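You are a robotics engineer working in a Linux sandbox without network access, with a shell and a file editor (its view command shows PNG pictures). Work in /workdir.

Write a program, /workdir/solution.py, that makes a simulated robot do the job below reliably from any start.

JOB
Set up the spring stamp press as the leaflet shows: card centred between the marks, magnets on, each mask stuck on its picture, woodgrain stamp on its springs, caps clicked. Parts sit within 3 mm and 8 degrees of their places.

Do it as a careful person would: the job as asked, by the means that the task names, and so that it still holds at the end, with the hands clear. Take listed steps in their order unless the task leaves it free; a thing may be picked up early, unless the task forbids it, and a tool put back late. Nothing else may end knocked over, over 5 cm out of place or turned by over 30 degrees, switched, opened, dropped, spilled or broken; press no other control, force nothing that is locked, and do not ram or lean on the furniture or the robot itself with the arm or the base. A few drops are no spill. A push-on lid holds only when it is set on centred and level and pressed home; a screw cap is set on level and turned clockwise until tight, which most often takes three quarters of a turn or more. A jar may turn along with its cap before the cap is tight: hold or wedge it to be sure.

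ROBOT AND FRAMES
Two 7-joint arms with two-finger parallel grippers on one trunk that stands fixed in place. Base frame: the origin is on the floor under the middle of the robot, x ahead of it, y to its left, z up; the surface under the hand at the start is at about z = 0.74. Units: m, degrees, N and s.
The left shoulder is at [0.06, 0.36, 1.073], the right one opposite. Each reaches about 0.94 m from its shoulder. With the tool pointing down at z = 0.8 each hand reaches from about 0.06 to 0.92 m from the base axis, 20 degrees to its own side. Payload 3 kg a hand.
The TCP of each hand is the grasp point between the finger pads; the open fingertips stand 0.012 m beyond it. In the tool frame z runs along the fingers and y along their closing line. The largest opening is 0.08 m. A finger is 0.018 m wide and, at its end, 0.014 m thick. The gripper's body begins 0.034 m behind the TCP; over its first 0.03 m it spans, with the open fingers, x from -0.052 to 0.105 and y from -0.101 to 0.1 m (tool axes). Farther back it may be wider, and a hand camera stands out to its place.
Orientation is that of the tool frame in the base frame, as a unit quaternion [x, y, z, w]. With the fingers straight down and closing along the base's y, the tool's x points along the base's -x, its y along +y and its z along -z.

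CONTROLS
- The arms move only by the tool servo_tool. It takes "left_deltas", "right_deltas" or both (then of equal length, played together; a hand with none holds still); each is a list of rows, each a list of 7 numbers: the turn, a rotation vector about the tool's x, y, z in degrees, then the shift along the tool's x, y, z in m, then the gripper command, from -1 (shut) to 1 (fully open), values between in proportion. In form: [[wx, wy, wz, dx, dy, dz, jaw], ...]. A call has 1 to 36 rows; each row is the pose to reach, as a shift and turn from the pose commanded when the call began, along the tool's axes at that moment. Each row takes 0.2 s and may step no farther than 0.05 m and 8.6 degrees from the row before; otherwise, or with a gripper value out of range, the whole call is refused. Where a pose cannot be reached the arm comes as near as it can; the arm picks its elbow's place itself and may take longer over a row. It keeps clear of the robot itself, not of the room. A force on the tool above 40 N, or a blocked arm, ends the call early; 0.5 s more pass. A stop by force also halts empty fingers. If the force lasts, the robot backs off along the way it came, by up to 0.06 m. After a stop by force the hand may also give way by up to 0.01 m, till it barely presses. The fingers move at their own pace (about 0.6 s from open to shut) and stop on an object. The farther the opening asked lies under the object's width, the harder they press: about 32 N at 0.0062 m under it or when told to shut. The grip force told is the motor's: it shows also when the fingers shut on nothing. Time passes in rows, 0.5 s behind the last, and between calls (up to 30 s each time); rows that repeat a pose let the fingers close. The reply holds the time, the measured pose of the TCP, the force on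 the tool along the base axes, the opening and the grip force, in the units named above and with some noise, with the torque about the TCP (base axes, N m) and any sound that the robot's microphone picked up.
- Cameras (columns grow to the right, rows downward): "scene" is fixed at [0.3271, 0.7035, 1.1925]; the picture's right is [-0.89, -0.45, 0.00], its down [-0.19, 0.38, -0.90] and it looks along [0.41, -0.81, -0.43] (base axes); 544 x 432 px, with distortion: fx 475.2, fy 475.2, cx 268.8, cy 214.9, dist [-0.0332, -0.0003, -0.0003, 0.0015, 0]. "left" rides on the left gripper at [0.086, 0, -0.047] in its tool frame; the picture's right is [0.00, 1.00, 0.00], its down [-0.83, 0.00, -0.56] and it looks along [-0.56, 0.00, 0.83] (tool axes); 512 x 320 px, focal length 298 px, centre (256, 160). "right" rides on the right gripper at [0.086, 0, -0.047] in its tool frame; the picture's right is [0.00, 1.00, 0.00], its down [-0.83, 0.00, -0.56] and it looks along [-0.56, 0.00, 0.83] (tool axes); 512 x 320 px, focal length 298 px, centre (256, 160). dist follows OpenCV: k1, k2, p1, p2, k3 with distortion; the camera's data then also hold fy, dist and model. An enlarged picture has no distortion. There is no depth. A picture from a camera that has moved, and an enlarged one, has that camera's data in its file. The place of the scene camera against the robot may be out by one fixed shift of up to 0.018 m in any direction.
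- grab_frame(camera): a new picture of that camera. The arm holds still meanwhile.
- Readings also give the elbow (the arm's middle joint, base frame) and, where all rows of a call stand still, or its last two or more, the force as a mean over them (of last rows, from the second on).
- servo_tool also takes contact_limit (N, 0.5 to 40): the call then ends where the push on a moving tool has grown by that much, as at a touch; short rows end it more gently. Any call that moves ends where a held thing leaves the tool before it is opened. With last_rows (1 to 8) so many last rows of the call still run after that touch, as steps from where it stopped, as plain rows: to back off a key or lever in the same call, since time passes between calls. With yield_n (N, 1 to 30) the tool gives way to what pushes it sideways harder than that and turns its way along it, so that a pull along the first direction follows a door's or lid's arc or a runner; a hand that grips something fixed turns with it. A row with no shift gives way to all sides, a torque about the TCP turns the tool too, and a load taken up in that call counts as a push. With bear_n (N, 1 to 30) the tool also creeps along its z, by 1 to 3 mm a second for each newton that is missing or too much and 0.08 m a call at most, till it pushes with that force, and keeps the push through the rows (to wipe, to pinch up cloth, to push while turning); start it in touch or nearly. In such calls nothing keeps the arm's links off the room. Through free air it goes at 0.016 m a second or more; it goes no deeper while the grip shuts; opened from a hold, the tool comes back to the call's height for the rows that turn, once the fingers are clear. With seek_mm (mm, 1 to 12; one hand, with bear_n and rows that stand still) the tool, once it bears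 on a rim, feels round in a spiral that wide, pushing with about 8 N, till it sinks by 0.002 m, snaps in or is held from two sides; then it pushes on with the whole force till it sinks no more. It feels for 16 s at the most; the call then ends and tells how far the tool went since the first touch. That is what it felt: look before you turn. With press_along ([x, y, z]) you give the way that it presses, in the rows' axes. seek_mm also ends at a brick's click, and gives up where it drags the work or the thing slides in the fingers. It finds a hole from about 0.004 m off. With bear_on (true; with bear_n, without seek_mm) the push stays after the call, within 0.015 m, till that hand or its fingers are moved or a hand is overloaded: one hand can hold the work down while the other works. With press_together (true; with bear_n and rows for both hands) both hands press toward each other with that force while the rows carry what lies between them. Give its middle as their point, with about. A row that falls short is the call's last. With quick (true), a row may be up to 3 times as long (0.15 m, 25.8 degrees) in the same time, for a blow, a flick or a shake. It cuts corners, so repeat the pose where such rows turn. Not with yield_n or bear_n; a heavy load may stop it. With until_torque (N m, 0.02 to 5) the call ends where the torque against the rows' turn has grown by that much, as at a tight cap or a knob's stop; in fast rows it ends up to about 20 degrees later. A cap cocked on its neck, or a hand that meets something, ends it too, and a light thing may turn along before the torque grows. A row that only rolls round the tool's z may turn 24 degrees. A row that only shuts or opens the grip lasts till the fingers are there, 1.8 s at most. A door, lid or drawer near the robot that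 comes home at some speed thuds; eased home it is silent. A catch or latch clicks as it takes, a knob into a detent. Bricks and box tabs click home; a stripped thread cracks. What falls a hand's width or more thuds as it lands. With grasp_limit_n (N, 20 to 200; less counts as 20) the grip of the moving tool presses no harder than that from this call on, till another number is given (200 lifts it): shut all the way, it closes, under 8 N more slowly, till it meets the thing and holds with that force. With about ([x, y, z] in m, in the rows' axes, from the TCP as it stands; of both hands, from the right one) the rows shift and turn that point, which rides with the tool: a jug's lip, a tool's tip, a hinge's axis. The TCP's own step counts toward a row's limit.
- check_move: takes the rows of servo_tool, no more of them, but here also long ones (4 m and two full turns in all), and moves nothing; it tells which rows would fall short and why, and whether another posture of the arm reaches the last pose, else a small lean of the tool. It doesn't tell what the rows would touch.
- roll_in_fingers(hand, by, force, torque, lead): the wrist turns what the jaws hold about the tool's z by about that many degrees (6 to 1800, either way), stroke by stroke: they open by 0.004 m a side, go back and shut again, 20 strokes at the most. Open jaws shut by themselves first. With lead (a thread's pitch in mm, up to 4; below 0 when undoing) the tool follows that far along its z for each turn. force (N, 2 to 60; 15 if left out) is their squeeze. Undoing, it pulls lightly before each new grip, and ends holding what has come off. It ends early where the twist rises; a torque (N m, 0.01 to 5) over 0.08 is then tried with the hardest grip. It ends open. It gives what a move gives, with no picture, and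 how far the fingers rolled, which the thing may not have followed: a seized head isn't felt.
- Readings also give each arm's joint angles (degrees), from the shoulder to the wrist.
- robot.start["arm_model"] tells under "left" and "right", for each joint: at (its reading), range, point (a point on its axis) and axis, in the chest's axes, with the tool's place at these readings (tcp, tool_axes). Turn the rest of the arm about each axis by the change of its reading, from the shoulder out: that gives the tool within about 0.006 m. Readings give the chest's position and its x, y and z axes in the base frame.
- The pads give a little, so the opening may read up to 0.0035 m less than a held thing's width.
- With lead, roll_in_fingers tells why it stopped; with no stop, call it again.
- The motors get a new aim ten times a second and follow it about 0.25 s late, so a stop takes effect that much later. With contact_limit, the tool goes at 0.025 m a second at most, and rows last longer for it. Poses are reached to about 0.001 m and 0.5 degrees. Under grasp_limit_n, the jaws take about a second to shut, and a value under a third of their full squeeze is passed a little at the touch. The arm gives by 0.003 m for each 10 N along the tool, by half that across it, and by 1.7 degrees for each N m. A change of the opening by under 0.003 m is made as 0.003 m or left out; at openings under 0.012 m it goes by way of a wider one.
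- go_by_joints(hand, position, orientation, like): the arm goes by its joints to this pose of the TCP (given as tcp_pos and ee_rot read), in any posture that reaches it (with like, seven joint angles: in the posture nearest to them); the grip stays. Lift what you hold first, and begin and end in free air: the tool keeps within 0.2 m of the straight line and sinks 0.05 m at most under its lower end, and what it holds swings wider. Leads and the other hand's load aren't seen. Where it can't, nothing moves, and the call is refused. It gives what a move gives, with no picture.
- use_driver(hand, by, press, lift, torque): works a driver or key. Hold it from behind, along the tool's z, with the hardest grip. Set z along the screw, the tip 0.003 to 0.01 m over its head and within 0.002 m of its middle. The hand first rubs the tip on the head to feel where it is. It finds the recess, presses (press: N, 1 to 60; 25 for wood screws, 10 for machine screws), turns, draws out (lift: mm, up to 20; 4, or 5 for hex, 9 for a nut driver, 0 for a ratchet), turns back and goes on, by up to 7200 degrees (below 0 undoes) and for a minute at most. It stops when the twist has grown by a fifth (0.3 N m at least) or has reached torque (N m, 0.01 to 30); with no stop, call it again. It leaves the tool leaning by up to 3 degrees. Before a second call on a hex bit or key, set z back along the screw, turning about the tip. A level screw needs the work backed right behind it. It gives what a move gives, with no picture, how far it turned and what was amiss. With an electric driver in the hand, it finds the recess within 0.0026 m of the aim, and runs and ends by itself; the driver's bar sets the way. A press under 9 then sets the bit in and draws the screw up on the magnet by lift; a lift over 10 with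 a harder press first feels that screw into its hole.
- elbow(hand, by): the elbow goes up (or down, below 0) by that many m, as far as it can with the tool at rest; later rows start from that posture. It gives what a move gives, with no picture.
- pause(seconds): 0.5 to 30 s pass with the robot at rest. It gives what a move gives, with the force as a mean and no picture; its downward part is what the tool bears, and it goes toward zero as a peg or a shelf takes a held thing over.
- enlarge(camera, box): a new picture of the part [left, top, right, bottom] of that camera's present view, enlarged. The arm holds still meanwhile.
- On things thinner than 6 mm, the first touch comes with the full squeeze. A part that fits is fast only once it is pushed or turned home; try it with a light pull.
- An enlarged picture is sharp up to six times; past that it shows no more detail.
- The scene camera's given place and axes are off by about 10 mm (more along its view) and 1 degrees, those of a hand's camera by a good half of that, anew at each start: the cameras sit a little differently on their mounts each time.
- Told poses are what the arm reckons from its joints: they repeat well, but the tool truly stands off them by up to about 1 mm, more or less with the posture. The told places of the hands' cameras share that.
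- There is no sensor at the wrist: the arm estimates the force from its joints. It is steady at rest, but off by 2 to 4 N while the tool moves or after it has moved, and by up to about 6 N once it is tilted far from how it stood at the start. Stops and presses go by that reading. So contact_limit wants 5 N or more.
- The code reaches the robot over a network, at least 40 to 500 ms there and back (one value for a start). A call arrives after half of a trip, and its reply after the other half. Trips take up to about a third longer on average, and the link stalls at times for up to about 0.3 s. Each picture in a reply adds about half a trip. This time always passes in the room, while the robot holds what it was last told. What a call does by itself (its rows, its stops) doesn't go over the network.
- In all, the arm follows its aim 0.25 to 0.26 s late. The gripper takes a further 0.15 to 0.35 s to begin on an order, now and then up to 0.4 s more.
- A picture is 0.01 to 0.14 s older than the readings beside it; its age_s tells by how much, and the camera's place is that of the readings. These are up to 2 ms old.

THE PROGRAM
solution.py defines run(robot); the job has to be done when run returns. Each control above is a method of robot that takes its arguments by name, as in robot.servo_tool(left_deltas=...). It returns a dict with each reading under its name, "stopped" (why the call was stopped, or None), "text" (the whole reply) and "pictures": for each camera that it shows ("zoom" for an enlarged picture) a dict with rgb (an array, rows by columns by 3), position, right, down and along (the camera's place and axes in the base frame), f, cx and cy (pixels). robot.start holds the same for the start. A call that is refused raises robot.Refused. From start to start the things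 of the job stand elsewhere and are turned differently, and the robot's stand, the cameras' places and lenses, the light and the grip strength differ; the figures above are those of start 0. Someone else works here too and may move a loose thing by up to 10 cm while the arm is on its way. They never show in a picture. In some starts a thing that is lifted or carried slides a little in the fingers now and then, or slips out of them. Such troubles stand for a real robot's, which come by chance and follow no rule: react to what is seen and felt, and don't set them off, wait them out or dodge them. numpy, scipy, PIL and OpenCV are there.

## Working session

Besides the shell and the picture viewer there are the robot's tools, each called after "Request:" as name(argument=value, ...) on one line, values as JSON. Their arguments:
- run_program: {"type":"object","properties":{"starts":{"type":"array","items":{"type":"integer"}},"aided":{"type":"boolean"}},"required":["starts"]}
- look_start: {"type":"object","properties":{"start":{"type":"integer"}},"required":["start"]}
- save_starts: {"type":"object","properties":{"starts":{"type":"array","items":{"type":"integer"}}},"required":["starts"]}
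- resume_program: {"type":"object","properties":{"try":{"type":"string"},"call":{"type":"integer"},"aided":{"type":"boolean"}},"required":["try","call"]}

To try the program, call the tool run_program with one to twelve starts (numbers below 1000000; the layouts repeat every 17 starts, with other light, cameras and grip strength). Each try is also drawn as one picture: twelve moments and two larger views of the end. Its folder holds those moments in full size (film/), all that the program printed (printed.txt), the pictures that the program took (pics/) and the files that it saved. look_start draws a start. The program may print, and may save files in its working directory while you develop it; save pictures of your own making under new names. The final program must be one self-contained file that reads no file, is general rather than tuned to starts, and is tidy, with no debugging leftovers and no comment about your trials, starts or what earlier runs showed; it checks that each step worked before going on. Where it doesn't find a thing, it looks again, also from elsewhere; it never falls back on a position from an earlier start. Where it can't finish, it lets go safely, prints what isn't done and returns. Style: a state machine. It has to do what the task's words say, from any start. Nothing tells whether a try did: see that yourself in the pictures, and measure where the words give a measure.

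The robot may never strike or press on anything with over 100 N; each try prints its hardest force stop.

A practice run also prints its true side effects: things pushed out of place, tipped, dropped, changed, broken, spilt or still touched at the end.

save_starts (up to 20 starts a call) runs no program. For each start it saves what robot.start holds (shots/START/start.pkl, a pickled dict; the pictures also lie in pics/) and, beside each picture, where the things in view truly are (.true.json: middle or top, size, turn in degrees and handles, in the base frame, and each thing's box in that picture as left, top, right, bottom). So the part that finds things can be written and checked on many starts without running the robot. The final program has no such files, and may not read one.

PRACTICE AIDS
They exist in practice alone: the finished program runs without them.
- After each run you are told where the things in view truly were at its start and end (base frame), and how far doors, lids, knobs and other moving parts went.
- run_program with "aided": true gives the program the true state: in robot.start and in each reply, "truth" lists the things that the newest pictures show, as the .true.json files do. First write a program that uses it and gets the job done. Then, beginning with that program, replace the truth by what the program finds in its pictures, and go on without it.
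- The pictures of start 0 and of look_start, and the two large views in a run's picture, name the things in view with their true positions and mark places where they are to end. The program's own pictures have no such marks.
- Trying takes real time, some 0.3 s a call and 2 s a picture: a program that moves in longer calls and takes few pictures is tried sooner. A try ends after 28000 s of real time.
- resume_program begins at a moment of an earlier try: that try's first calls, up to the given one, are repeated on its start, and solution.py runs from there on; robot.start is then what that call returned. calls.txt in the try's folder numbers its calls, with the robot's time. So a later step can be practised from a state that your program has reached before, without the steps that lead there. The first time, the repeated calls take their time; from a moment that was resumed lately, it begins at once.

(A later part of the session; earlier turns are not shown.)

```bash
cd /workdir; cat src/80_job.py
```

```text
# ---------------------------------------------------------------- the state machine

class Job:
    """Each state is a method that does its work and returns the next state, or None at the end."""

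    ATTEMPTS = 10

    def __init__(self, robot):
        self.robot, self.bench = robot, Bench()
        self.arms = {side: Arm(robot, side, self.bench) for side in ("left", "right")}
        self.steps, self.audits = leaflet(), 3
        self.arm, self.seating = self.arms["right"], None
        self.card_step = self.steps[0]
        self.attempts = self.slides = self.rightings = self.pulled = 0
        self.state = self.calibrate

    @property
    def step(self):
        return self.steps[0]

    def wanted(self, arm):
        """The things that this arm has still to put in place."""
        return list(dict.fromkeys(step.thing for step in self.steps if step.side == arm.side))

    def run(self):
        while self.state:
            try:
                self.state = self.state()
            except (Trouble, self.robot.Refused) as trouble:
                print(f"{self.step.name}: {trouble}")
                self.state = self.recover

    # -- getting to know the table

    def spots(self, arm):
        """Points spread over the table, beginning on the arm's own side."""
        return [self.bench.spot(x, -y * arm.inward)
                for y in (0.22, 0.0, 0.42, -0.2) for x in (0, 0.14, -0.18)]

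    def first_sight(self, arm):
        for spot in sorted(self.spots(arm), key=lambda spot: apart(spot, self.bench.middle)):
            view = arm.look(spot, 0.38, tilts=(0, 10, 20))
            near = level(spot + UP * PLATEN_HEIGHT)
            pose = view and fit_bare_press(view, guess_press(view, near, 0.3, range(0, 360, 4)))
            if pose:
                return view, pose
        raise Trouble("the press is nowhere to be seen")

    def sightings(self, arm):
        """The press as one hand's camera sees it from many sides."""
        found = [self.first_sight(arm)]
        press = level(found[0][1].p, found[0][1].yaw)
        facing = turn(z=arm.azimuth(press.p))
        for yaw, tilt, roll in ((-70, 0, 0), (0, 0, -25), (0, -20, 0), (0, 15, 0), (0, 0, 25),
                                (80, 0, 0)):
            axes = hand_axes(yaw * arm.inward, tilt, roll)
            pose, _ = arm.best([(arm.aimed(press.p, 0.25, facing @ turn(y=-lean) @ axes), lean)
                                for lean in range(0, 21, 5)], self.bench.obstacles(), 0, (0,))
            if pose:
                arm.travel(pose)
                view = arm.snap()
                guess = guess_press(view, press, 0.15, (-2, 0, 2))
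                found.append((view, fit_bare_press(view, guess)))
        return [(view, pose) for view, pose in found if pose]

    def survey(self, arm):
        """Looks over the arm's side of the table for the kit and for what stands in the way."""
        bench, axes, views = self.bench, hand_axes(0, 12), []
        eye = bench.press.p + (-0.2, -0.17 * arm.inward, 0.32) - axes @ arm.camera.p
        for shift in ((0, 0, 0), (0, -0.06 * arm.inward, 0), (-0.045, 0, 0)):
            arm.travel(Pose(eye + shift, axes))
            views.append(arm.snap())
        bench.clutter = np.r_[bench.clutter, standing_points(views, bench.table)]
        bench.put_press(bench.press)
        bench.note(views[0], self.wanted(arm))
        return views

    def feel_platen(self, arm, views):
        """The platen's height, felt with the shut fingertips; adds a close view of it to `views`."""
        press = self.bench.press
        tool, _ = arm.best([(press * level(mm(x, y, 0)) * Grip(0, yaw, 0).pose, 0)
                            for x in (-35, 0, 35) for y in (0, -50) for yaw in range(0, 360, 45)],
                           self.bench.obstacles(), 0)
        if tool is None:
            return None
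        arm.travel(tool.shifted(UP * 60 * MM))
        views.append(arm.snap())
        self.bench.confirm_press(views[-1])
        arm.go(tool.shifted(UP * 12 * MM))
        short = arm.feel(tool.shifted(-UP * 8 * MM), step=MM)
        height = arm.pose.p[2] - FINGERTIP
        arm.rise(60 * MM)
        return height if 2 * MM < short < 14 * MM else None

    def calibrate(self):
        for arm in self.arms.values():
            arm.jaw = 0
            arm.go(arm.home)
        for side in ("right", "left"):
            if self.arms[side].platen is None:
                arm = self.take_up(side)
                sightings = self.sightings(arm)
                arm.mount, press, agreeing = calibrated(sightings)
                if agreeing < max(5, len(sightings) - 1):
                    arm.mount = Pose()
                    raise Trouble("the pictures of the press do not agree")
                self.bench.put_press(press)
                if side == "right":
                    self.bench.middle = press.p
                views = [view for view, _ in sightings] + self.survey(arm)
                platen = self.feel_platen(arm, views)
                sightings = [(view, fit_bare_press(view, press)) for view in views]
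                arm.mount, press, _ = calibrated([pair for pair in sightings if pair[1]], platen)
                arm.platen = press.p[2]
                self.bench.put_press(press)
        return self.draw_nearer

    def draw_nearer(self):
        """Where the far end of the press is at the end of the arms' reach, pulls it in a little."""
        arm, bench = self.arm, self.bench
        beyond = max(apart(bench.press(mm(0, 100, 0)), self.arms["right"].shoulder),
                     apart(bench.press(mm(20, 50, 0)), self.arms["left"].shoulder)) - 0.82
        pull = min(1.2 * beyond, 42 * MM - self.pulled)
        points = bench.press.local(bench.obstacles())
        ahead = points[(abs(points[:, 0]) < 88 * MM) & (points[:, 1] < -119 * MM), 1]
        pull = min(pull, -128 * MM - ahead.max(initial=-1))
        tool, _ = arm.best([(bench.press * level(mm(0, -100, 0)) * Grip(12, yaw, 10).pose, 0)
                            for yaw in range(0, 360, 30)], bench.obstacles(), 26 * MM)
        if pull > 10 * MM and tool:
            self.pulled += pull
            arm.jaw = 26 * MM
            arm.travel(tool.shifted(UP * 55 * MM))
            if arm.ease(tool):
                arm.set_jaw(0, grasp_limit_n=20)
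                arm.feel(tool.shifted(bench.press.axes @ (0, -pull, 0)), limit=20, step=3 * MM)
                bench.put_press(bench.press.shifted((arm.pose.p - tool.p) * (1, 1, 0)))
            arm.let_go(26 * MM)
            self.locate_press()
        return self.find

    def take_up(self, side):
        """Makes that arm the working one, with the other one out of its way."""
        if self.arm.side != side:
            self.arm.travel(self.arm.home)
        self.arm = self.arms[side]
        return self.arm

    def locate_press(self):
        """Looks at the press, which is loose, and gives the view in which it was found."""
        arm, bench = self.arm, self.bench
        last = level((*bench.press.p[:2], arm.platen), bench.press.yaw)
        for distance, yaw in ((0.24, 0), (0.3, 45), (0.38, 0), (0.38, -45)):
            view = arm.look(last.p, distance, yaws=(yaw, yaw + 30))
            for anew in (False, True) if view else ():
                guess = guess_press(view, last, 0.25, range(-40, 41, 4)) if anew else last
                pose, share = fit([view], covered_press_model, guess, "xyZ", (6, 3, 1.5))
                if share > 0.6:
                    bench.put_press(pose)
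                    if apart(pose.p, last.p) < 20 * MM:
                        return view
                    last = pose
                    break
        raise Trouble("the press is not where it was")

    # -- one step of the leaflet

    def begin(self):
        self.attempts = self.slides = self.rightings = 0
        if self.step.thing is BAR and self.audits:
            return self.audit
        return self.find if self.step.side == self.arm.side else self.change_arms

    def change_arms(self):
        self.take_up(self.step.side)
        self.locate_press()
        return self.find

    def audit(self):
        """Looks all the parts on the press over once more, before the bar covers them."""
        bench = self.bench
        for step in reversed(list(bench.seated)):
            error = step.inspect(self.arm)
            if error is None or not step.is_right(error, 1.3):
                del bench.seated[step]
                bench.expect(step.thing, step.target(bench))
                self.steps.insert(0, step)
        self.audits = 0 if self.step.thing is BAR else self.audits - 1
        return self.begin

    def examine(self, guess):
        """Looks closely at what may be the step's thing, and tells whether it is."""
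        bench, step, thing = self.bench, self.step, self.step.thing
        view = self.arm.zoom(guess(thing.middle), thing.span)
        pose, share = thing.settle(view, guess)
        if share < thing.sure or bench.is_seated(thing, pose.p):
            return False
        if not -12 * MM < pose(thing.middle)[2] - bench.table < 75 * MM:
            return False
        height = pose.p[2] + bench.sunk(thing, pose)
        pose = Pose(view.at_height(view.pixels(pose.p), height), pose.axes)
        step.found, step.view = pose, view
        bench.forget(guess.p)
        bench.expect(thing, pose)
        return True

    def find(self):
        """Looks for the step's thing where it was last seen, and then all over the table."""
        arm, bench, thing = self.arm, self.bench, self.step.thing
        spots, tried = [pose.p for pose in bench.seen.get(thing, [])[:3]] + self.spots(arm), []
        yaw = (0, 45, -45)[self.attempts // 2 % 3]
        while spots and len(tried) < 20:
            tried.append(spots.pop(0))
            view = arm.look(tried[-1], 0.23 + thing.span / 3, yaws=(yaw, yaw - 30, yaw + 30, 60))
            if view is None:
                continue
            bench.note(view, self.wanted(arm))
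            hunches = [pose for pose in thing.hunches(view, bench.table + 4 * MM)
                       if not bench.screened(view, pose.p) and not bench.is_seated(thing, pose.p)]
            for guess in bench.seen[thing][:5] + hunches[:3]:
                if thing.is_shown(view, guess):
                    if self.examine(guess):
                        return self.stand_up if is_fallen(self.step.found) else self.pick
                elif apart(tried + spots[:3], guess.p).min() > 30 * MM:
                    spots.insert(0, guess.p)
        raise Trouble("it is nowhere to be seen")

    def stand_up(self):
        """Looks at a fallen part from its end, and brings it one move nearer to standing."""
        arm, found = self.arm, self.step.found
        self.rightings += 1
        if self.rightings > 8:
            raise Trouble("it will not stand up")
        along = arm.inward * (heading(found.axes[:, 2]) - arm.azimuth(found.p))
        if arm.visit(found.p, 0.2, yaws=(along, along + 180), tilts=(5, 15)):
            self.step.found = self.step.look_again(arm)
            self.examine(self.step.found)
        if not is_fallen(self.step.found):
            return self.pick
        move = Righting(self.step)
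        move.pick(arm)
        move.seat(arm, move.carry(arm))
        return self.find

    def pick(self):
        self.step.pick(self.arm)
        return self.carry

    def carry(self):
        self.seating = self.step.carry(self.arm)
        return self.seat

    def seat(self):
        self.step.seat(self.arm, self.seating)
        return self.check_card

    def check_card(self):
        """Sees where the press and the card are now, and whether the card needs centring."""
        bench = self.bench
        card, share = CARD.verify(self.locate_press(), self.card_step.target(bench))
        if share > 0.55 and apart(card.p, bench.press.p) < 35 * MM:
            bench.card = bench.press.inverse() * card
        elif self.step is self.card_step:
            bench.card = None
        if self.arm.load:
            return self.carry
        error, leeway = self.card_step.inspect(self.arm), self.step.leeway + self.slides / 6
        if error and self.slides < 5 and all(step.thing is not BAR for step in bench.seated):
            if norm(error.p) > leeway * MM or abs(error.yaw) > leeway:
                return self.centre
        return self.check

    def centre(self):
        self.slides += 1
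        self.bench.seen[CARD] = []
        self.card_step.centre(self.arm)
        return self.check_card

    def check(self):
        step, bench = self.step, self.bench
        error = step.inspect(self.arm)
        if error is None:
            if step.source or step is self.card_step:
                bench.expect(step.thing, step.target(bench))
            return self.retry(self.find)
        if not step.is_right(error):
            return self.retry(self.pick)
        if step is not self.card_step:
            bench.seated[step] = bench.press.inverse() * step.target(bench)
        bench.forget(step.target(bench).p)
        self.steps.pop(0)
        if step.thing not in self.wanted(self.arm):
            bench.seen.pop(step.thing, None)
        return self.begin if self.steps else self.finish

    # -- when something has gone wrong

    def retry(self, state):
        self.attempts += 1
        return state if self.attempts < self.ATTEMPTS else self.finish

    def recover(self):
        self.attempts += 1
        if self.attempts >= self.ATTEMPTS:
            return self.finish
        if self.arms["left"].platen is None:
            return self.calibrate
        self.arm.refresh()
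        self.arm.tuck_elbow()
        self.arm.rise(30 * MM)
        if not self.arm.is_loaded():
            self.arm.lose_load()
        elif self.attempts % 2 == 0 and self.step.source:
            self.step.put_back(self.arm)
        return self.check_card if self.step.side == self.arm.side else self.change_arms

    def finish(self):
        """Lets go of anything still held, takes the hand away and tells what is left undone."""
        arm = self.arm
        with contextlib.suppress(Trouble, self.robot.Refused):
            if arm.is_loaded() and self.step.source:
                self.step.put_back(arm)
        with contextlib.suppress(Trouble, self.robot.Refused):
            if arm.is_loaded():
                arm.set_down()
            arm.travel(arm.home.shifted((0.2, 0, 0)))
        if self.steps:
            print("Not done:", ", ".join(step.name for step in self.steps))
        return None


def run(robot):
    Job(robot).run()
```

```bash
cd /workdir; cat src/60_arm.py; cat src/55_bench.py
```

```text
# ---------------------------------------------------------------- the arms

DOWN = turn(y=180)
OPEN = 80 * MM
RULED_OUT = 100             # the cost from which a pose is not used
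FINGERTIP = 12.5 * MM
LONGEST_STRETCH = 0.711     # from shoulder to wrist, a little short of a straight arm
BODY = mm(((-22, -101, -60), (22, 101, -33)), ((-33, -101, -110), (33, 101, -60)),
          ((-55, -20, -100), (0, 20, -44)), ((-45, -45, -260), (45, 45, -110)),
          ((0, -8, -90), (92, 8, -60)))
CAMERA_CASE = mm((-8, -14, -33), (20, 14, -5))      # from the lens, along the tool's axes
SLANT = 0.37                # how far the loaded arm gives outward, as a share of its give upward
SIDE_ROOM = 0.56            # from the middle of the kit; there may be a wall beyond
SPIN = (-103.0, 193.0)      # the wrist's roll, toward the robot's middle, short of its stops


def hand_axes(yaw, tilt=0.0, roll=0.0):
    """Tool axes; at yaw 0 the camera is on the robot's side, and tilt lowers the camera."""
    return turn(z=yaw) @ turn(y=-tilt) @ turn(x=roll) @ DOWN


def finger_boxes(opening):
    """The fingers as boxes in the tool frame, each given by its lowest and highest corner."""
    gap = opening / 2 / MM
    return np.array([np.sort(mm((-half, side * gap, top), (half, side * (gap + thick), end)), 0)
                     for side in (-1, 1) for half, thick, top, end
                     in ((9, 14, -6, 12.5), (10, 19, -18, -6), (11, 27, -33, -18))])


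def box_gaps(boxes, points):
    """How near the points come to each box."""
    outside = np.maximum(boxes[:, :1] - points, points - boxes[:, 1:]).clip(0)
    return np.sqrt((outside ** 2).sum(2).min(1, initial=1.0))


def lowest(pose, boxes, up=UP):
    """The height of the lowest corner of boxes that are given in that frame."""
    return pose.p @ up + (boxes * (up @ pose.axes)).min(1).sum(1).min()


class Arm:
    """One arm with its gripper and camera."""

    def __init__(self, robot, side, bench):
        self.robot, self.side, self.bench = robot, side, bench
        self.load = None    # the thing in the fingers and its pose in the tool frame
        self.width = 0.0    # how wide it is between them
        start = robot.start
        self.reading = start
        self.aim, self.jaw = self.pose, OPEN
        self.inward = -1 if side == "left" else 1
        self.shoulder = (np.array(start["chest position"])
                         + np.array(start["arm_model"][side]["point"][0]) @ start["chest axes"])
        self.home = Pose(self.shoulder + (0.36, 0, -0.04), hand_axes(0))
        self.mount = Pose()
        self.platen = None  # the platen's height as this arm reckons it, once calibrated
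        self.drift = np.zeros(3)    # how far off, in the tool frame, it tends to set masks down
        self.heard = []
        self.told_camera = self.pose.inverse() * View(start["pictures"][side], Pose()).told

    @property
    def pose(self):
        return Pose(self.read("tcp_pos"), Rotation.from_quat(self.read("ee_rot")).as_matrix())

    @property
    def camera(self):
        """The camera's pose in the tool frame."""
        return self.told_camera * self.mount

    def read(self, name):
        return self.reading[f"{self.side}_{name}"]

    # -- what it can reach

    def azimuth(self, point):
        return heading(point - self.shoulder)

    def stretch(self, pose):
        flange, along = pose((0, 0, -0.207)), pose.axes[:, 2]
        back = self.shoulder - flange
        across = back - (back @ along) * along
        return norm(back - 0.088 * across / norm(across))

    def split(self, pose):
        """A pose's lean (a rotation vector) and its yaw, counted as the wrist would take it."""
        upright = pose.axes @ DOWN.T
        axis = np.cross(UP, upright[:, 2])
        lean = axis * Pose(axes=upright).tilt / max(norm(axis), 1e-9)
        middle = self.azimuth(pose.p) + self.inward * np.mean(SPIN)
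        return lean, middle + wrap(heading((turn(*-lean) @ upright)[:, 0]) - middle)

    def spin(self, pose):
        return self.inward * (self.split(pose)[1] - self.azimuth(pose.p))

    def strain(self, pose):
        """How hard the arm finds a pose: 0 is easy, infinite is beyond it."""
        stretch, spin = self.stretch(pose), self.spin(pose)
        if stretch > LONGEST_STRETCH or not SPIN[0] <= spin <= SPIN[1]:
            return np.inf
        return 2 * ramp(stretch, 0.685, LONGEST_STRETCH) ** 2 + (spin / 180) ** 2

    def between(self, start, end, step=40 * MM, angle=8.0):
        """Poses on a straight way to `end` that turn the wrist the way round that it can go."""
        (lean0, yaw0), (lean1, yaw1) = self.split(start), self.split(end)
        turning = norm(lean1 - lean0) + abs(yaw1 - yaw0)
        count = int(np.ceil(max(norm(end.p - start.p) / step, turning / angle, 1)))
        return [Pose(start.p + (end.p - start.p) * s,
                     turn(*lean0 + (lean1 - lean0) * s) @ hand_axes(yaw0 + (yaw1 - yaw0) * s))
                for s in np.linspace(0, 1, count + 1)[1:]]

    # -- what it would hit

    def room(self, pose, points, opening):
        """The gaps between the parts of the hand in that pose and their surroundings."""
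        body = np.r_[BODY, [self.camera.p + CAMERA_CASE]]
        near = pose.local(points[apart(points, pose.p) < 0.22])
        inward = np.array([0, self.inward, 0])
        return np.r_[box_gaps(np.r_[body, finger_boxes(opening)], near),
                     lowest(pose, body) - self.bench.table - 24 * MM,
                     lowest(pose, body, inward) - self.inward * self.bench.middle[1] + SIDE_ROOM]

    def risk(self, pose, points, opening, lifts=(0, 20, 45)):
        """What speaks against coming down to a pose: 0 is nothing, infinite rules it out."""
        strain = self.strain(pose)
        if strain == np.inf:
            return strain
        gaps = np.min([self.room(pose.shifted(UP * lift * MM), points, opening)
                       for lift in lifts], 0)
        too_close = (gaps < (1 if self.load else 3) * MM).sum()
        return strain + 3 * (ramp(gaps, 16 * MM, 0) ** 2).sum() + RULED_OUT * too_close

    def best(self, options, points, opening, lifts=(0, 20, 45)):
        """Of (pose, cost) pairs, the one with the least cost and risk together, and that sum."""
        chosen, least = None, RULED_OUT
        for pose, cost in sorted(options, key=lambda option: option[1] + self.strain(option[0])):
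            if cost + self.strain(pose) >= least:
                break
            cost += self.risk(pose, points, opening, lifts)
            if cost < least:
                chosen, least = pose, cost
        return chosen, least

    def headroom(self, pose, points):
        """The smallest gap around the hand and its load on their way through a pose."""
        if self.stretch(pose) > LONGEST_STRETCH + 3 * MM:
            return -1.0
        floor = self.bench.table + 26 * MM
        gaps = [*self.room(pose, points, self.read("opening")),
                lowest(pose, finger_boxes(self.read("opening"))) - floor]
        if self.load:
            bounds, held = self.load[0].bounds[None], pose * self.load[1]
            gaps += [*box_gaps(bounds, held.local(points)), lowest(held, bounds) - floor]
        return min(gaps)

    # -- moving

    def reckoned_aim(self):
        """The pose that the motors aim at; the joints stick a little to either side of it."""
        off = self.aim.inverse() * self.pose
        if norm(off.p) > 1.5 * MM or norm(turn_of(off.axes)) > 1.2:
            return self.pose
        return self.aim * Pose(off.p / 3, turn(*turn_of(off.axes) / 3))

    def play(self, poses, jaws=None, **options):
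        """Goes through poses, one to a row, and tells why it stopped, or None."""
        base = self.reckoned_aim()
        rows = list(zip(poses, jaws or [self.jaw] * len(poses)))
        while rows:
            deltas = []
            while rows and len(deltas) < 24:
                change = base.inverse() * rows[0][0]
                if deltas and norm(turn_of(change.axes)) > 160:
                    break
                last, self.jaw = rows.pop(0)
                deltas.append([*map(float, turn_of(change.axes)), *map(float, change.p),
                               float(np.clip(2 * self.jaw / OPEN - 1, -1, 1))])
            self.reading = self.robot.servo_tool(**{f"{self.side}_deltas": deltas}, **options)
            self.heard += [self.reading["heard"]] if self.reading.get("heard") else []
            if self.reading["stopped"]:
                self.aim = self.pose
                if "left the tool" in self.reading["stopped"]:
                    self.lose_load()
                return self.reading["stopped"]
            self.aim = base = last
        return None

    def way(self, *goals, step=40 * MM):
        poses = [goals[0]]
        for goal in goals[1:]:
            poses += self.between(poses[-1], goal, step)
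        return poses[1:]

    def tuck_elbow(self):
        """Raises the elbow, and so brings it in, if it has swung out toward a wall."""
        toward_wrist = self.pose((0, 0, -0.207)) - self.shoulder
        outward = self.inward * np.cross(toward_wrist, UP)
        if (self.read("elbow") - self.shoulder) @ outward > 25 * MM * norm(outward):
            with contextlib.suppress(self.robot.Refused):
                self.reading = self.robot.elbow(hand=self.side, by=0.1)

    def go(self, *goals, exact=False):
        """Moves through free air by way of the goals; slowly when loaded or folding up."""
        if self.inward * (self.bench.middle[1] - goals[-1].p[1]) > 0.22:
            self.tuck_elbow()
        step = (25 if self.load or apart(goals[-1].p, self.shoulder) < 0.45 else 40) * MM
        stopped = self.play(self.way(self.pose, *goals, goals[-1], step=step))
        if not stopped and norm(self.pose.p - goals[-1].p) > (0.7 if exact else 3) * MM:
            stopped = self.play(self.way(self.pose, goals[-1], step=step))
        if stopped:
            raise Trouble(f"the {self.side} arm was stopped: {stopped}")
        if norm(self.pose.p - goals[-1].p) > (4 if exact else 60) * MM:
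            raise Trouble(f"the {self.side} arm fell short")

    def travel(self, goal, exact=False):
        """Goes to a pose by the lowest way that keeps the hand and its load clear."""
        points, routes = self.bench.obstacles(), []
        for drawn_in, height in itertools.product((0, 0.25, 0.45), (60, 75, 90, 110, 135, 170, 220)):
            route = [pose.shifted(UP * max(0, self.bench.table + height * MM - pose.p[2]))
                     for pose in (self.pose, goal)]
            if drawn_in:
                route[1:1] = [pose.shifted((self.shoulder - pose.p) * (drawn_in, drawn_in, 0))
                              for pose in route]
            gap = min(self.headroom(pose, points) for pose in self.way(*route, step=15 * MM))
            routes.append((route, gap))
            if gap > 14 * MM:
                break
        self.go(*ranked(routes, -np.inf)[0], goal, exact=exact)

    def feel(self, *goals, limit=7, step=1.5 * MM):
        """Creeps by way of the goals or to the first touch, and tells how far short it ended."""
        self.play(self.way(self.pose, *goals, step=step), contact_limit=limit)
        return norm(self.pose.p - goals[-1].p)

    def ease(self, goal):
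        """Goes to a pose on a way that should be free, and tells whether it was."""
        return any(self.feel(goal, step=3 * MM) < 1.5 * MM for _ in range(2))

    def downward(self):
        """The way to aim so as to press straight down: under a load the arm gives outward too."""
        inward = (self.shoulder - self.pose.p) * (1, 1, 0)
        return SLANT * inward / norm(inward) - UP

    def note_bump(self):
        reach = self.read("opening") / 2 + 7 * MM
        tips = self.pose([(0, side * reach, FINGERTIP) for side in (-1, 1)])
        self.bench.bumps = np.r_[self.bench.bumps, tips]

    def refresh(self):
        self.reading = self.robot.pause(seconds=0.5)

    def rise(self, height=45 * MM):
        self.go(self.pose.shifted(UP * height))

    def set_jaw(self, opening, **options):
        self.play([self.pose], [opening], **options)
        return self.read("opening")

    def is_loaded(self):
        """Whether the jaws are shut on their load; a thin one does not hold them apart."""
        return self.load is not None and (self.width < 3 * MM or self.read("opening") > 0.6 * MM)

    def has_load(self):
        return self.is_loaded() and -3.5 * MM < self.read("opening") - self.width < 2 * MM

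    def take(self, thing, pose, grip, squeeze):
        self.load, self.width = (thing, self.pose.inverse() * pose), grip.width
        self.set_jaw(0, grasp_limit_n=squeeze)
        self.bench.forget(pose.p)
        if not self.has_load():
            self.bench.expect(thing, pose)
            self.let_go(grip.wide)
            raise Trouble(f"the fingers did not shut on the {thing.name}")
        if isinstance(thing, Mask) and apart(pose.p, self.bench.press.p) > 0.12:
            self.bench.vacated[self.side].append(pose.p)

    def lose_load(self):
        """Takes note that the load must have fallen to the table below."""
        if self.load:
            thing, held = self.load
            self.bench.expect(thing, level((*self.pose(held.p)[:2], self.bench.table)))
        self.load = None

    def let_go(self, opening, lift=45 * MM):
        self.load = None
        self.set_jaw(opening)
        self.rise(lift)

    def set_down(self):
        """Lowers the load onto whatever is below it, and lets go."""
        self.feel(self.pose.shifted(UP * (self.bench.table - self.pose.p[2])), step=2.5 * MM)
        self.let_go(self.width + 14 * MM)

    # -- looking

    def aimed(self, target, distance, axes):
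        """The tool pose, with these axes, in which the camera looks at a target."""
        return Pose(target - axes @ self.camera((0, 0, distance)), axes)

    def vantage(self, target, distance, yaws=(0, -30, 30, 60), tilts=(-15, -5, 5, 15, 25)):
        """A clear pose for looking down on a target as steeply as may be, or None."""
        options = [(self.aimed(target, distance,
                               hand_axes(self.azimuth(target) + self.inward * yaw, tilt)),
                    ((tilt + 20) / 25) ** 2 + rank / 4)
                   for rank, yaw in enumerate(yaws) for tilt in tilts]
        points = self.bench.obstacles()
        if self.load:
            options = [option for option in options if self.headroom(option[0], points) > 10 * MM]
        return self.best(options, points, self.read("opening"), (-15, 0))[0]

    def visit(self, target, distance, **choice):
        """Points the camera at a target from above, and tells whether the hand could get there."""
        pose = self.vantage(target, distance, **choice)
        if pose:
            self.travel(pose)
        return bool(pose)

    def look(self, target, distance, **choice):
        return self.snap() if self.visit(target, distance, **choice) else None

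    def view(self, picture):
        return View(picture, self.mount, self.pose, finger_boxes(self.read("opening")))

    def snap(self):
        return self.view(self.robot.grab_frame(camera=self.side)["pictures"][self.side])

    def zoom(self, point, width):
        """An enlarged picture whose height takes in `width` round a point."""
        view = self.view(self.robot.start["pictures"][self.side])
        view.pose = self.pose * self.camera
        share = np.clip(width * view.scale(point) / view.size[1], 1 / 6, 1)
        half = view.size * share / 2
        middle = np.clip(view.pixels(point), half, view.size - half)
        frame = [*map(float, middle - half), *map(float, middle + half)]
        return self.view(self.robot.enlarge(camera=self.side, box=frame)["pictures"]["zoom"])
# ---------------------------------------------------------------- what stands where

class Bench:
    """The places of the press, of the kit's things and of whatever else stands in the way."""

    def __init__(self):
        self.press = None
        self.middle = np.array([0.66, 0, 0])    # of the kit: where the press stood at first
        self.card = None                # in the press's frame, once it lies there
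        self.doubted = False
        self.table = TABLE_ROUGHLY
        self.clutter = np.zeros((0, 3))
        self.bumps = np.zeros((0, 3))   # where the fingertips met something unseen
        self.seen = {}                  # thing: the poses in which it was last seen lying loose
        self.vacated = {"left": [], "right": []}
        self.seated = {}                # step: its thing's pose in the press's frame

    def put_press(self, pose):
        self.press, self.table = pose, pose.p[2] - PLATEN_HEIGHT
        self.sweep(pose, box((-85, 85), (-105, 105), (0, 50)), 12 * MM)

    def press_model(self, view, pose):
        if self.card is None:
            return bare_press_model(view, pose)
        rim = self.card(CARD.model(view, pose * self.card)[0][0])
        covered = [step.thing for step in self.seated]
        pictures = [(self.card(pieces(mask.outline + mask.place, 4 * MM)), "dark", "line", 0.04)
                    for mask in MASKS if mask not in covered]
        return covered_press_model(view, pose) + [(rim, "white", "edge"), *pictures]

    def confirm_press(self, view):
        """Makes sure from close by that the press has not been moved, and refines its pose.

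        After one doubt the press is sought anew, and that finding stands even if little shows here.
        """
        pose, share = fit([view], self.press_model, self.press, "xyzZ", (4, 2, 1.5), 0.7,
                          np.array([1, 1, 0.5, 1]))
        self.doubted = share < 0.45 and not self.doubted
        if self.doubted:
            raise Trouble("the press is no longer where it was")
        if share >= 0.45:
            self.put_press(level((*pose.p[:2], self.press.p[2]), pose.yaw))

    def obstacles(self, without=None):
        """Points of everything in the way; `without` is the place of a thing to leave out."""
        if self.press is None:
            return self.clutter
        loose = [pose(thing.bulk) for thing, poses in self.seen.items() for pose in poses
                 if without is None or apart(pose.p, without) > 12 * MM]
        seated = [self.press(pose(step.thing.bulk)) for step, pose in self.seated.items()]
        return np.concatenate([self.clutter, self.bumps, self.press(PRESS_BULK), *loose, *seated])

    def sweep(self, pose, corners, margin):
        """Drops from the clutter what lies within a thing that is known in its own right."""
        points = pose.local(self.clutter)
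        inside = ((points > corners.min(0) - margin) & (points < corners.max(0) + margin)).all(1)
        self.clutter = self.clutter[~inside]

    def screened(self, view, point):
        """Whether something tall, such as the leaflet, stands between a camera and a point."""
        tall = self.clutter[self.clutter[:, 2] > self.table + 70 * MM] - view.pose.p
        sight = (point - view.pose.p) / norm(point - view.pose.p)
        return (norm(np.cross(tall, sight), axis=1) < 10 * MM).any()

    def spot(self, x, y):
        """The point of the table that lies so far from the middle of the kit."""
        return np.array([self.middle[0] + x, self.middle[1] + y, self.table])

    def sunk(self, thing, pose):
        """How deep a thing in that pose would lie in the table."""
        return max(self.table - pose(thing.bulk)[:, 2].min(), 0)

    def on_press(self, point):
        return (abs(self.press.local(point)[:2]) < mm(85, 118)).all()

    def is_seated(self, thing, point):
        """Whether something of that kind is already in its place there."""
        return any(type(step.thing) is type(thing) and apart(self.press(pose.p), point) < 14 * MM
                   for step, pose in self.seated.items())

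    def note(self, view, things):
        """Takes note of the loose things that a view shows, and forgets those that have gone."""
        for thing in things:
            unseen = [pose for pose in self.seen.get(thing, []) if not thing.is_shown(view, pose)]
            shown = [pose for pose in thing.guesses(view, self.table + 8 * MM)
                     if not self.screened(view, pose.p) and not self.is_seated(thing, pose.p)]
            kept = [old for old in unseen if all(apart(old.p, new.p) > 20 * MM for new in shown)]
            self.seen[thing] = sorted(shown + kept, key=lambda pose: not self.on_press(pose.p))
            for pose in shown:
                self.sweep(pose, thing.bulk, 15 * MM)

    def expect(self, thing, pose):
        self.seen.setdefault(thing, []).insert(0, pose)

    def forget(self, point):
        self.seen = {thing: [pose for pose in poses if apart(pose.p, point) > 15 * MM]
                     for thing, poses in self.seen.items()}
```

```bash
cd /workdir; for f in x/calm4.py x/g.py x/dev.py x/log.py x/mix.py x/nomask.py build; do echo "## $f"; cat $f; done; grep -n "class Bar" -A75 src/40_things.py
```

```text
## x/calm4.py
# dev only: logs the cost of each pat; pats the other masks while the simulator is slow
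_std=MaskStep.pat
def _pat(self,arm):
    robot=arm.robot; out=open('taps.txt','a'); play=Arm.play; costs=[]
    def timed(a,poses,*k,**o):
        r=play(a,poses,*k,**o); costs.append('%s%.0f'%('' if len(poses) in(8,9) and not o else '.',robot.real/max(robot.took,.1))); costs.append('t%.0f o%.0f'%(180-a.pose.tilt,a.jaw*1e3)) if o else 0; return r
    Arm.play=timed
    try:
        for s in [self]+[s for s in arm.bench.seated if isinstance(s,MaskStep)][::-1]+[self]:
            costs.clear(); _std(s,arm); arm.refresh(); c=robot.real/max(robot.took,.1)
            print(SLANT,self.name[:5],s.name[:5],*costs,'=> %.0f'%c,file=out,flush=True)
            if c<6: break
    finally: Arm.play=play
MaskStep.pat=_pat
## x/g.py
GUARD=2000
## x/dev.py
import pickle,time
T0=time.time(); GUARD=900
class TooSlow(BaseException): pass
np.set_printoptions(precision=4,suppress=True,linewidth=200)
def fmt(p): return 'None' if p is None else '(%.1f %.1f %.1f | %.1f t%.1f)'%(*(p.p*1e3),p.yaw,p.tilt)
class Rec:
    def __init__(s,robot): s.r=robot; s.start=robot.start; s.Refused=robot.Refused; s.log=[]; s.tag=''; s.truth={}; s.last=[]; s.n=0; s.clock=robot.start['clock']; s.note(robot.start)
    def note(s,r):
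        if r.get('truth'): s.last=r['truth']
        for name in {t['name'] for t in r.get('truth') or []}:
            new=[t for t in r['truth'] if t['name']==name]
            if len(new)>=len(s.truth.get(name,[])): s.truth[name]=new
    def T(s,n): return [t for k,v in s.truth.items() if n in k for t in v]
    def now(s,n): return ' '.join('(%.1f %.1f %.1f y%.1f t%.0f)'%(*np.array(t['centre'])*1e3,t['yaw'],t.get('tilt',0)) for t in s.last if n in t['name'])
    def __getattr__(s,n):
        def f(**k):
            if time.time()-T0>GUARD: raise TooSlow()
            s.n+=1; t=time.time(); r=getattr(s.r,n)(**k); s.note(r); s.real=time.time()-t; s.took=r.get('clock',s.clock)-s.clock; s.clock=r.get('clock',s.clock); s.reply=r
            with open('times.txt','a') as o: o.write('%d %s %s %.1f +%.1f real %.1f\n'%(s.n,s.tag,n,s.clock,s.took,s.real))
            if 'right_elbow' in r:
                with open('joints.txt','a') as o: o.write('%d %s | %s %s | %s %s\n'%(s.n,s.tag,r['left_elbow'],r['left_joint angles'],r['right_elbow'],r['right_joint angles']))
            for p in (r.get('pictures') or {}).values(): s.log.append(dict(tag=s.tag,side=k.get('camera'),pic=p,truth=r.get('truth')))
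            return r
        return f
def rep(a,t):
    r=a.reading; print(t,r['clock'],np.array(a.read('tcp_pos'))*1e3,'F',a.read('ft_force'),'op',a.read('opening'),a.read('grip_force'),(r['stopped'] or '')[:70],r.get('heard',''))
## x/log.py
import os
SAVE=True
def _tap(cls,name,fn):
    old=getattr(cls,name)
    def new(s,*a,**k):
        r=old(s,*a,**k); fn(s,r,*a); return r
    new.__name__=name; setattr(cls,name,new)
TN={'magnet':'knob magnet','spring':'coil','cap':'post cap','card':'card panel','stamp bar':'stamp bar'}
def tru(robot,thing,near):
    T=[t for t in robot.last if TN.get(thing.name,thing.name) in t['name']]
    if not T: return '?'
    t=min(T,key=lambda t:norm(np.array(t['centre'])-near.p)); c=near(mm(0,0,{'magnet':10,'spring':16,'cap':9,'card':-.5,'stamp bar':15.5}.get(thing.name,8)))
    return 'err(%.1f %.1f %.1f y%.1f t%.0f/%.0f)'%(*(c-t['centre'])*1e3,0 if isinstance(thing,Round) else wrap(near.yaw-t['yaw']),near.tilt,t.get('tilt',0))
def final(robot):
    T=lambda n:[level(t['centre'],t['yaw']) for t in robot.T(n)]
    if not T('stamp press') or not T('card panel'): return ''
    P,C=T('stamp press')[0],T('card panel')[0]; e=P.inverse()*C; o='card %.1f/%.0f'%(apart(e.p,(0,0,0))*1e3,e.yaw)
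    for m in MASKS:
        for q in T(m.name): e=C.inverse()*q; o+=' %.1f/%.0f'%(apart(e.p,m.place)*1e3,e.yaw) if apart(e.p,m.place)<.1 else ''
    return o+' mag '+' '.join('%.1f'%(1e3*min(apart(C.local(q.p),mm(42*k,-55*k,0)) for k in (1,-1))) for q in T('magnet'))
def run(robot):
    robot=Rec(robot); out=open('log.txt','w'); os.makedirs('st',exist_ok=True)
    THINGS={t.name:t for t in (CARD,BAR,MAGNET,SPRING,CAP,*MASKS)}
    class P(pickle.Pickler):
        def persistent_id(s,o):
            if o is robot: return ('robot',)
            if isinstance(o,type) and globals().get(o.__name__) is o: return ('class',o.__name__)
            if isinstance(o,(Card,Bar,Round,Mask)): return ('thing',o.name)
    class U(pickle.Unpickler):
        def persistent_load(s,i): return robot if i[0]=='robot' else globals()[i[1]] if i[0]=='class' else THINGS[i[1]]
    RES=globals().get('RESUME')
    if RES:
        import glob; d,robot.start,robot.n,name=U(open(glob.glob('/workdir/runs/%s*/st/%d_*'%RES)[0],'rb')).load()
        J=Job(robot); J.__dict__.update(d)
        fresh={s.name:s for s in leaflet()}
        for s in J.steps: s.__dict__.update({k:v for k,v in fresh[s.name].__dict__.items() if k not in s.__dict__ or k=='grips'})
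        for side,a in J.arms.items(): a.__dict__.update({k:v for k,v in Arm(robot,side,J.bench).__dict__.items() if k not in a.__dict__})
        J.bench.__dict__.update({k:v for k,v in Bench().__dict__.items() if k not in J.bench.__dict__})
    else: J=Job(robot); name='calibrate'
    def save(n):
        if n in('stand_up','begin','find','centre','pick','carry','seat','check_card'):
            with open('st/%d_%s'%(robot.n,n),'wb') as f: P(f).dump(({k:v for k,v in J.__dict__.items() if k!='state'},robot.start,robot.n,n))
    def say(*a): print('%4.0f #%d'%(max(x.reading['clock'] for x in J.arms.values()),robot.n),*a,file=out,flush=True)
    def wrapstate(n):
        old=getattr(Job,n)
        def new(s):
            robot.tag=n+':'+(s.steps[0].name if s.steps else ''); st=s.steps[0] if s.steps else None
            if SAVE: save(n)
            try: r=old(s)
            except Exception as e: say('!!',robot.tag,repr(e)[:200]); raise
            if n=='stand_up': say('STAND',fmt(st.found),st.found.axes[:,2].round(2),robot.now(TN[st.thing.name])[:150],'->',r.__name__)
            if n=='audit': say('AUDIT',[x.name for x in s.steps[:-3]])
            if n=='find': say(robot.tag,fmt(st.found),tru(robot,st.thing,st.found))
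            if n=='pick': say('  pick',fmt(st.found),tru(robot,st.thing,st.found),'op',s.arm.read('opening'),'hand yaw %.0f tilt %.0f'%(wrap(s.arm.split(s.arm.pose)[1]),np.degrees(np.arcsin(s.arm.pose.axes[2,0]))*-1),'layover' if getattr(st,'layover',None) else '')
            if n=='carry' and st.grip: say('  held',fmt(st.grip.pose*s.arm.load[1]),tru(robot,st.thing,s.arm.pose*s.arm.load[1]),'op',s.arm.read('opening'),CONF[0])
            if n=='carry' and not st.grip: say('  held',CONF[0])
            if n=='check_card': CONF[1]='card %s press %s'%(fmt(s.bench.card),fmt(s.bench.press))
            if n=='check_card' and r.__name__!='check': say('  '+CONF[1],'->',r.__name__)
            if n=='check': e=CONF[2]; say('  check',fmt(e),e and tru(robot,st.thing,st.target(s.bench)*e),CONF[1],'->',r.__name__)
            if n in('calibrate','draw_nearer'): say(n,fmt(s.bench.press),robot.now('stamp press'),[round(a.platen*1e3,1) for a in s.arms.values()])
            return r
        new.__name__=n; setattr(Job,n,new)
    for n in 'stand_up audit calibrate draw_nearer begin find pick carry seat check_card check centre recover finish'.split(): wrapstate(n)
    def felt(a,r,goal,*k):
        if robot.tag.startswith('seat') or r>.0015: say('    feel short %.1f'%(r*1e3),a.reading.get('heard',''),a.read('ft_force'))
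    _tap(Arm,'feel',felt)
    def played(a,r,*k):
        if r and 'changed by as much' not in r: say('    STOP',r[:200])
        elif a.reading.get('heard') and not robot.tag.endswith('cap'): say('    HEARD',a.reading['heard'])
    _tap(Arm,'play',played)
    oldc=Bench.confirm_press
    def conf(b,v):
        p=b.press; q,sh=fit([v],b.press_model,p,"xyZ",(4,2,1.5),.7,damping=1); CONF[0]='conf %s %.2f'%(fmt(p.inverse()*q),sh)
        if sh<.6: say('    '+CONF[0])
        oldc(b,v)
    Bench.confirm_press=conf; CONF=['','',None]
    for c in (Step,CardStep): _tap(c,'inspect',lambda s,r,*a:CONF.__setitem__(2,r))
    oldview=Arm.view
    def view(a,p):
        v=oldview(a,p)
        if robot.log and robot.log[-1]['pic'] is p: robot.log[-1].update(mount=(a.mount.p,a.mount.axes),tool=(a.pose.p,a.pose.axes),fingers=v.fingers,press=J.bench.press and (J.bench.press.p,J.bench.press.axes),load=a.load and (a.load[1].p,a.load[1].axes))
        return v
    Arm.view=view
    J.state=getattr(J,name)
    try: globals().get('experiment',lambda J,r,s:J.run())(J,robot,say)
    except TooSlow: say('GUARD')
    except Exception:
        import traceback; say('CRASH',traceback.format_exc()[-900:])
    finally:
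        say('END real %.0f'%(time.time()-T0),[s.name for s in J.steps],final(robot)); pickle.dump(dict(log=robot.log,clutter=J.bench.clutter),open('data.pkl','wb'))
## x/mix.py
# dev only: some starts skip the masks and drop things
MODES=[(475.2, ['spring', 'cap']), (478.2, ['spring', 'cap']), (510.8, ['maple mask', 'small acorn mask'])]
_run=run; _leaflet=leaflet; DROPS=[]
def run(robot):
    global leaflet
    for f,drops in MODES:
        if abs(robot.start['pictures']['scene']['f']-f)<1e-3:
            DROPS[:]=drops; leaflet=lambda d=drops:[s for s in _leaflet() if not isinstance(s,MaskStep) or s.name in d]
    _run(robot)
## x/nomask.py
_leaflet=leaflet
def leaflet(): return [s for s in _leaflet() if not isinstance(s,MaskStep)]
GUARD=1300
## build
#!/bin/sh
cd /workdir; python3 - "$@" <<'P'
import glob,sys
t='\n\n'.join(open(f).read().rstrip('\n')+'\n' for f in sorted(glob.glob('src/*.py')))
open('sol.py','w').write(t)
for f in sys.argv[1:]: t+='\n\n'+open(f).read()
open('solution.py','w').write(t); compile(t,'solution.py','exec')
P
310:class Bar(Thing):
311-    """The clear stamp bar; its origin is the middle of its plate's underside."""
312-
313-    name = "stamp bar"
314-    span, sure = 0.3, 0.55
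315-    symmetries = [Pose(), level((0, 0, 0), 180)]
316-    middle = mm(0, 0, 22)
317-    PLATE = box((-25.8, 25.8), (-114, 114), (0, 8))
318-    KNOB = lathe((10.8, 8), (14.8, 17.5), (14.8, 32.3), (13.1, 34.1))
319-    bulk = np.r_[wall(rectangle(26, 114, 8), 12), wall(ring(15, 34.5), 26)]
320-    bounds = mm((-26, -114, -3.5), (26, 114, 8))
321-
322-    def knob_model(self, view, pose):
323-        return [(silhouette(view, pose, self.KNOB, 4 * MM), "dark", "edge", 0.15)]
324-
325-    def plate_model(self, view, pose):
326-        rim = silhouette(view, pose, self.PLATE, 8 * MM)
327-        return [(rim[~hidden(view, pose, rim, self.KNOB, MM)], "pale", "edge", 0.02)]
328-
329-    def model(self, view, pose):
330-        return self.knob_model(view, pose) + self.plate_model(view, pose)
331-
332-    def guesses(self, view, ground):
333-        found = [fit([view], self.knob_model, level(point - self.middle), "xy", (6, 3), 1.5)
334-                 for point, area in patches(view, "black", ground + self.middle[2], 14)
335-                 if 400 < area < 1900]
336-        return ranked([self.settle(view, knob) for knob in ranked(found, 0.6)], 0.45)
337-
338-    def settle(self, view, guess):
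339-        step = 2 * MM
340-        kernel = spinning(contrast(drawn([rectangle(26, 114)], 130 * MM, step), 4))
341-        plan = view.plan("pale", guess, square(130 * MM, step) + UP * 4 * MM)
342-        ways = [(guess * level((0, 0, 0), yaw), (plan * kernel(yaw)).sum())
343-                for yaw in range(0, 180, 3)]
344-        results = []
345-        for way in unlike(ranked(ways, -np.inf), 4, 180):
346-            pose, _ = fit([view], self.model, way, "xyzZ", (12, 8))
347-            pose, share = fit([view], self.model, pose, "xyzXYZ", (8, 5, 3, 2), 0.7)
348-            results.append((pose, min(share, 0.1 + support(view, self.plate_model, pose))))
349-        return max(results, key=score)
350-
351-    def refine(self, views, pose):
352-        return fit(views, self.model, pose, "xyzXYZ", (4, 3, 2), 0.7)
353-
354-    def verify(self, view, target):
355-        return fit([view], self.model, target, "xyzXZ", (4, 3, 2), 0.7, damping=0.5)
356-
357-
358-CARD, BAR = Card(), Bar()
359-MAGNET = Magnet("magnet", "scarlet", ("red", "edge", 0.08), [(6.5, 4), (6.5, 18.8), (5.5, 20)])
360-SPRING = Spring("spring", "steel", ("paper", "edge", 0.04), [(6.8, 0.5), (6.8, 31.5)])
361-CAP = Cap("cap", "yellow", ("ochre", "edge", 0.08), [(9, 0), (9, 16.8), (8, 18)])
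362-MASKS = [
363-    Mask("maple mask", (17, 40), [-48, -143, -23, -70, 43, 60, 100, 157],
364-         [122, 198, 82, 186, 52, 168, 12, 172, -8, 150, -28, 94, -34, 96, -42, 130, -54, 140, -72,
365-          144, -104, 176, -142, 122, -168, 114, -168, 82, -152, 32, -158, 28, -214, 40, -234, 36,
366-          -200, -34, -202, -58, -180, -82, -164, -92, -178, -110, -172, -118, -122, -136, -46,
367-          -144, -8, -186, 10, -196, 24, -194, 36, -182, 62, -196, 86, -200, 112, -186, 138, -182,
368-          158, -168, 168, -154, 136, -120, 166, -114, 204, -94, 202, -74, 234, -22, 182, 8, 124,
369-          10, 150, 26, 170, 52, 174, 80, 162, 92, 132, 108, 138, 140, 126, 166]),
370-    Mask("beech mask", (29, -14), [150, 174, 40, 60, -78, -74],
371-         [162, 186, 22, 172, -19, 164, -71, 142, -120, 100, -148, 52, -160, 22, -168, -12, -175,
372-          -92, -174, -184, -101, -167, -1, -157, 44, -146, 71, -132, 94, -117, 130, -80, 162, -22,
373-          170, -2, 176, 34, 176, 92]),
374-    Mask("birch mask", (-29, 4), [-155, -65, -85, -43, -35, 0],
375-         [-100, 156, -134, 110, -154, 70, -162, 32, -164, -66, -146, -86, -56, -152, -14, -168, 28,
376-          -166, -10, -126, 50, -122, 84, -106, 76, -88, 46, -64, 102, -58, 128, -44, 94, -20, 86,
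377-          -8, 122, 2, 140, 18, 124, 40, 146, 54, 140, 74, 166, 90, 138, 104, 104, 98, 92, 120, 68,
378-          114, 60, 162, 40, 134, 18, 120, 6, 170, -38, 120, -68, 72, -80, 126]),
379-    Mask("small acorn mask", (-38, -53), [-45, 27, -20, 37, 5, 41, 30, 37, 48, 28],
380-         [10, 94, 0, 83, -25, 72, -48, 54, -55, 44, -56, 24, -42, -30, -26, -68, -4, -89, 16, -95,
381-          24, -92, 39, -79, 48, -61, 56, -14, 56, 10, 52, 41, 44, 60]),
382-    Mask("large acorn mask", (-5, -40), [-58, 58, -35, 65, 5, 53, 45, 13, 74, -56],
383-         [92, 106, 74, 111, 60, 101, 48, 98, 6, 98, -22, 93, -42, 86, -60, 71, -66, 54, -90, 29,
384-          -112, -16, -114, -47, -112, -68, -96, -92, -70, -105, -42, -111, 5, -105, 50, -87, 92,
385-          -55, 110, -36, 116, -16, 112, 22, 92, 68]),
```

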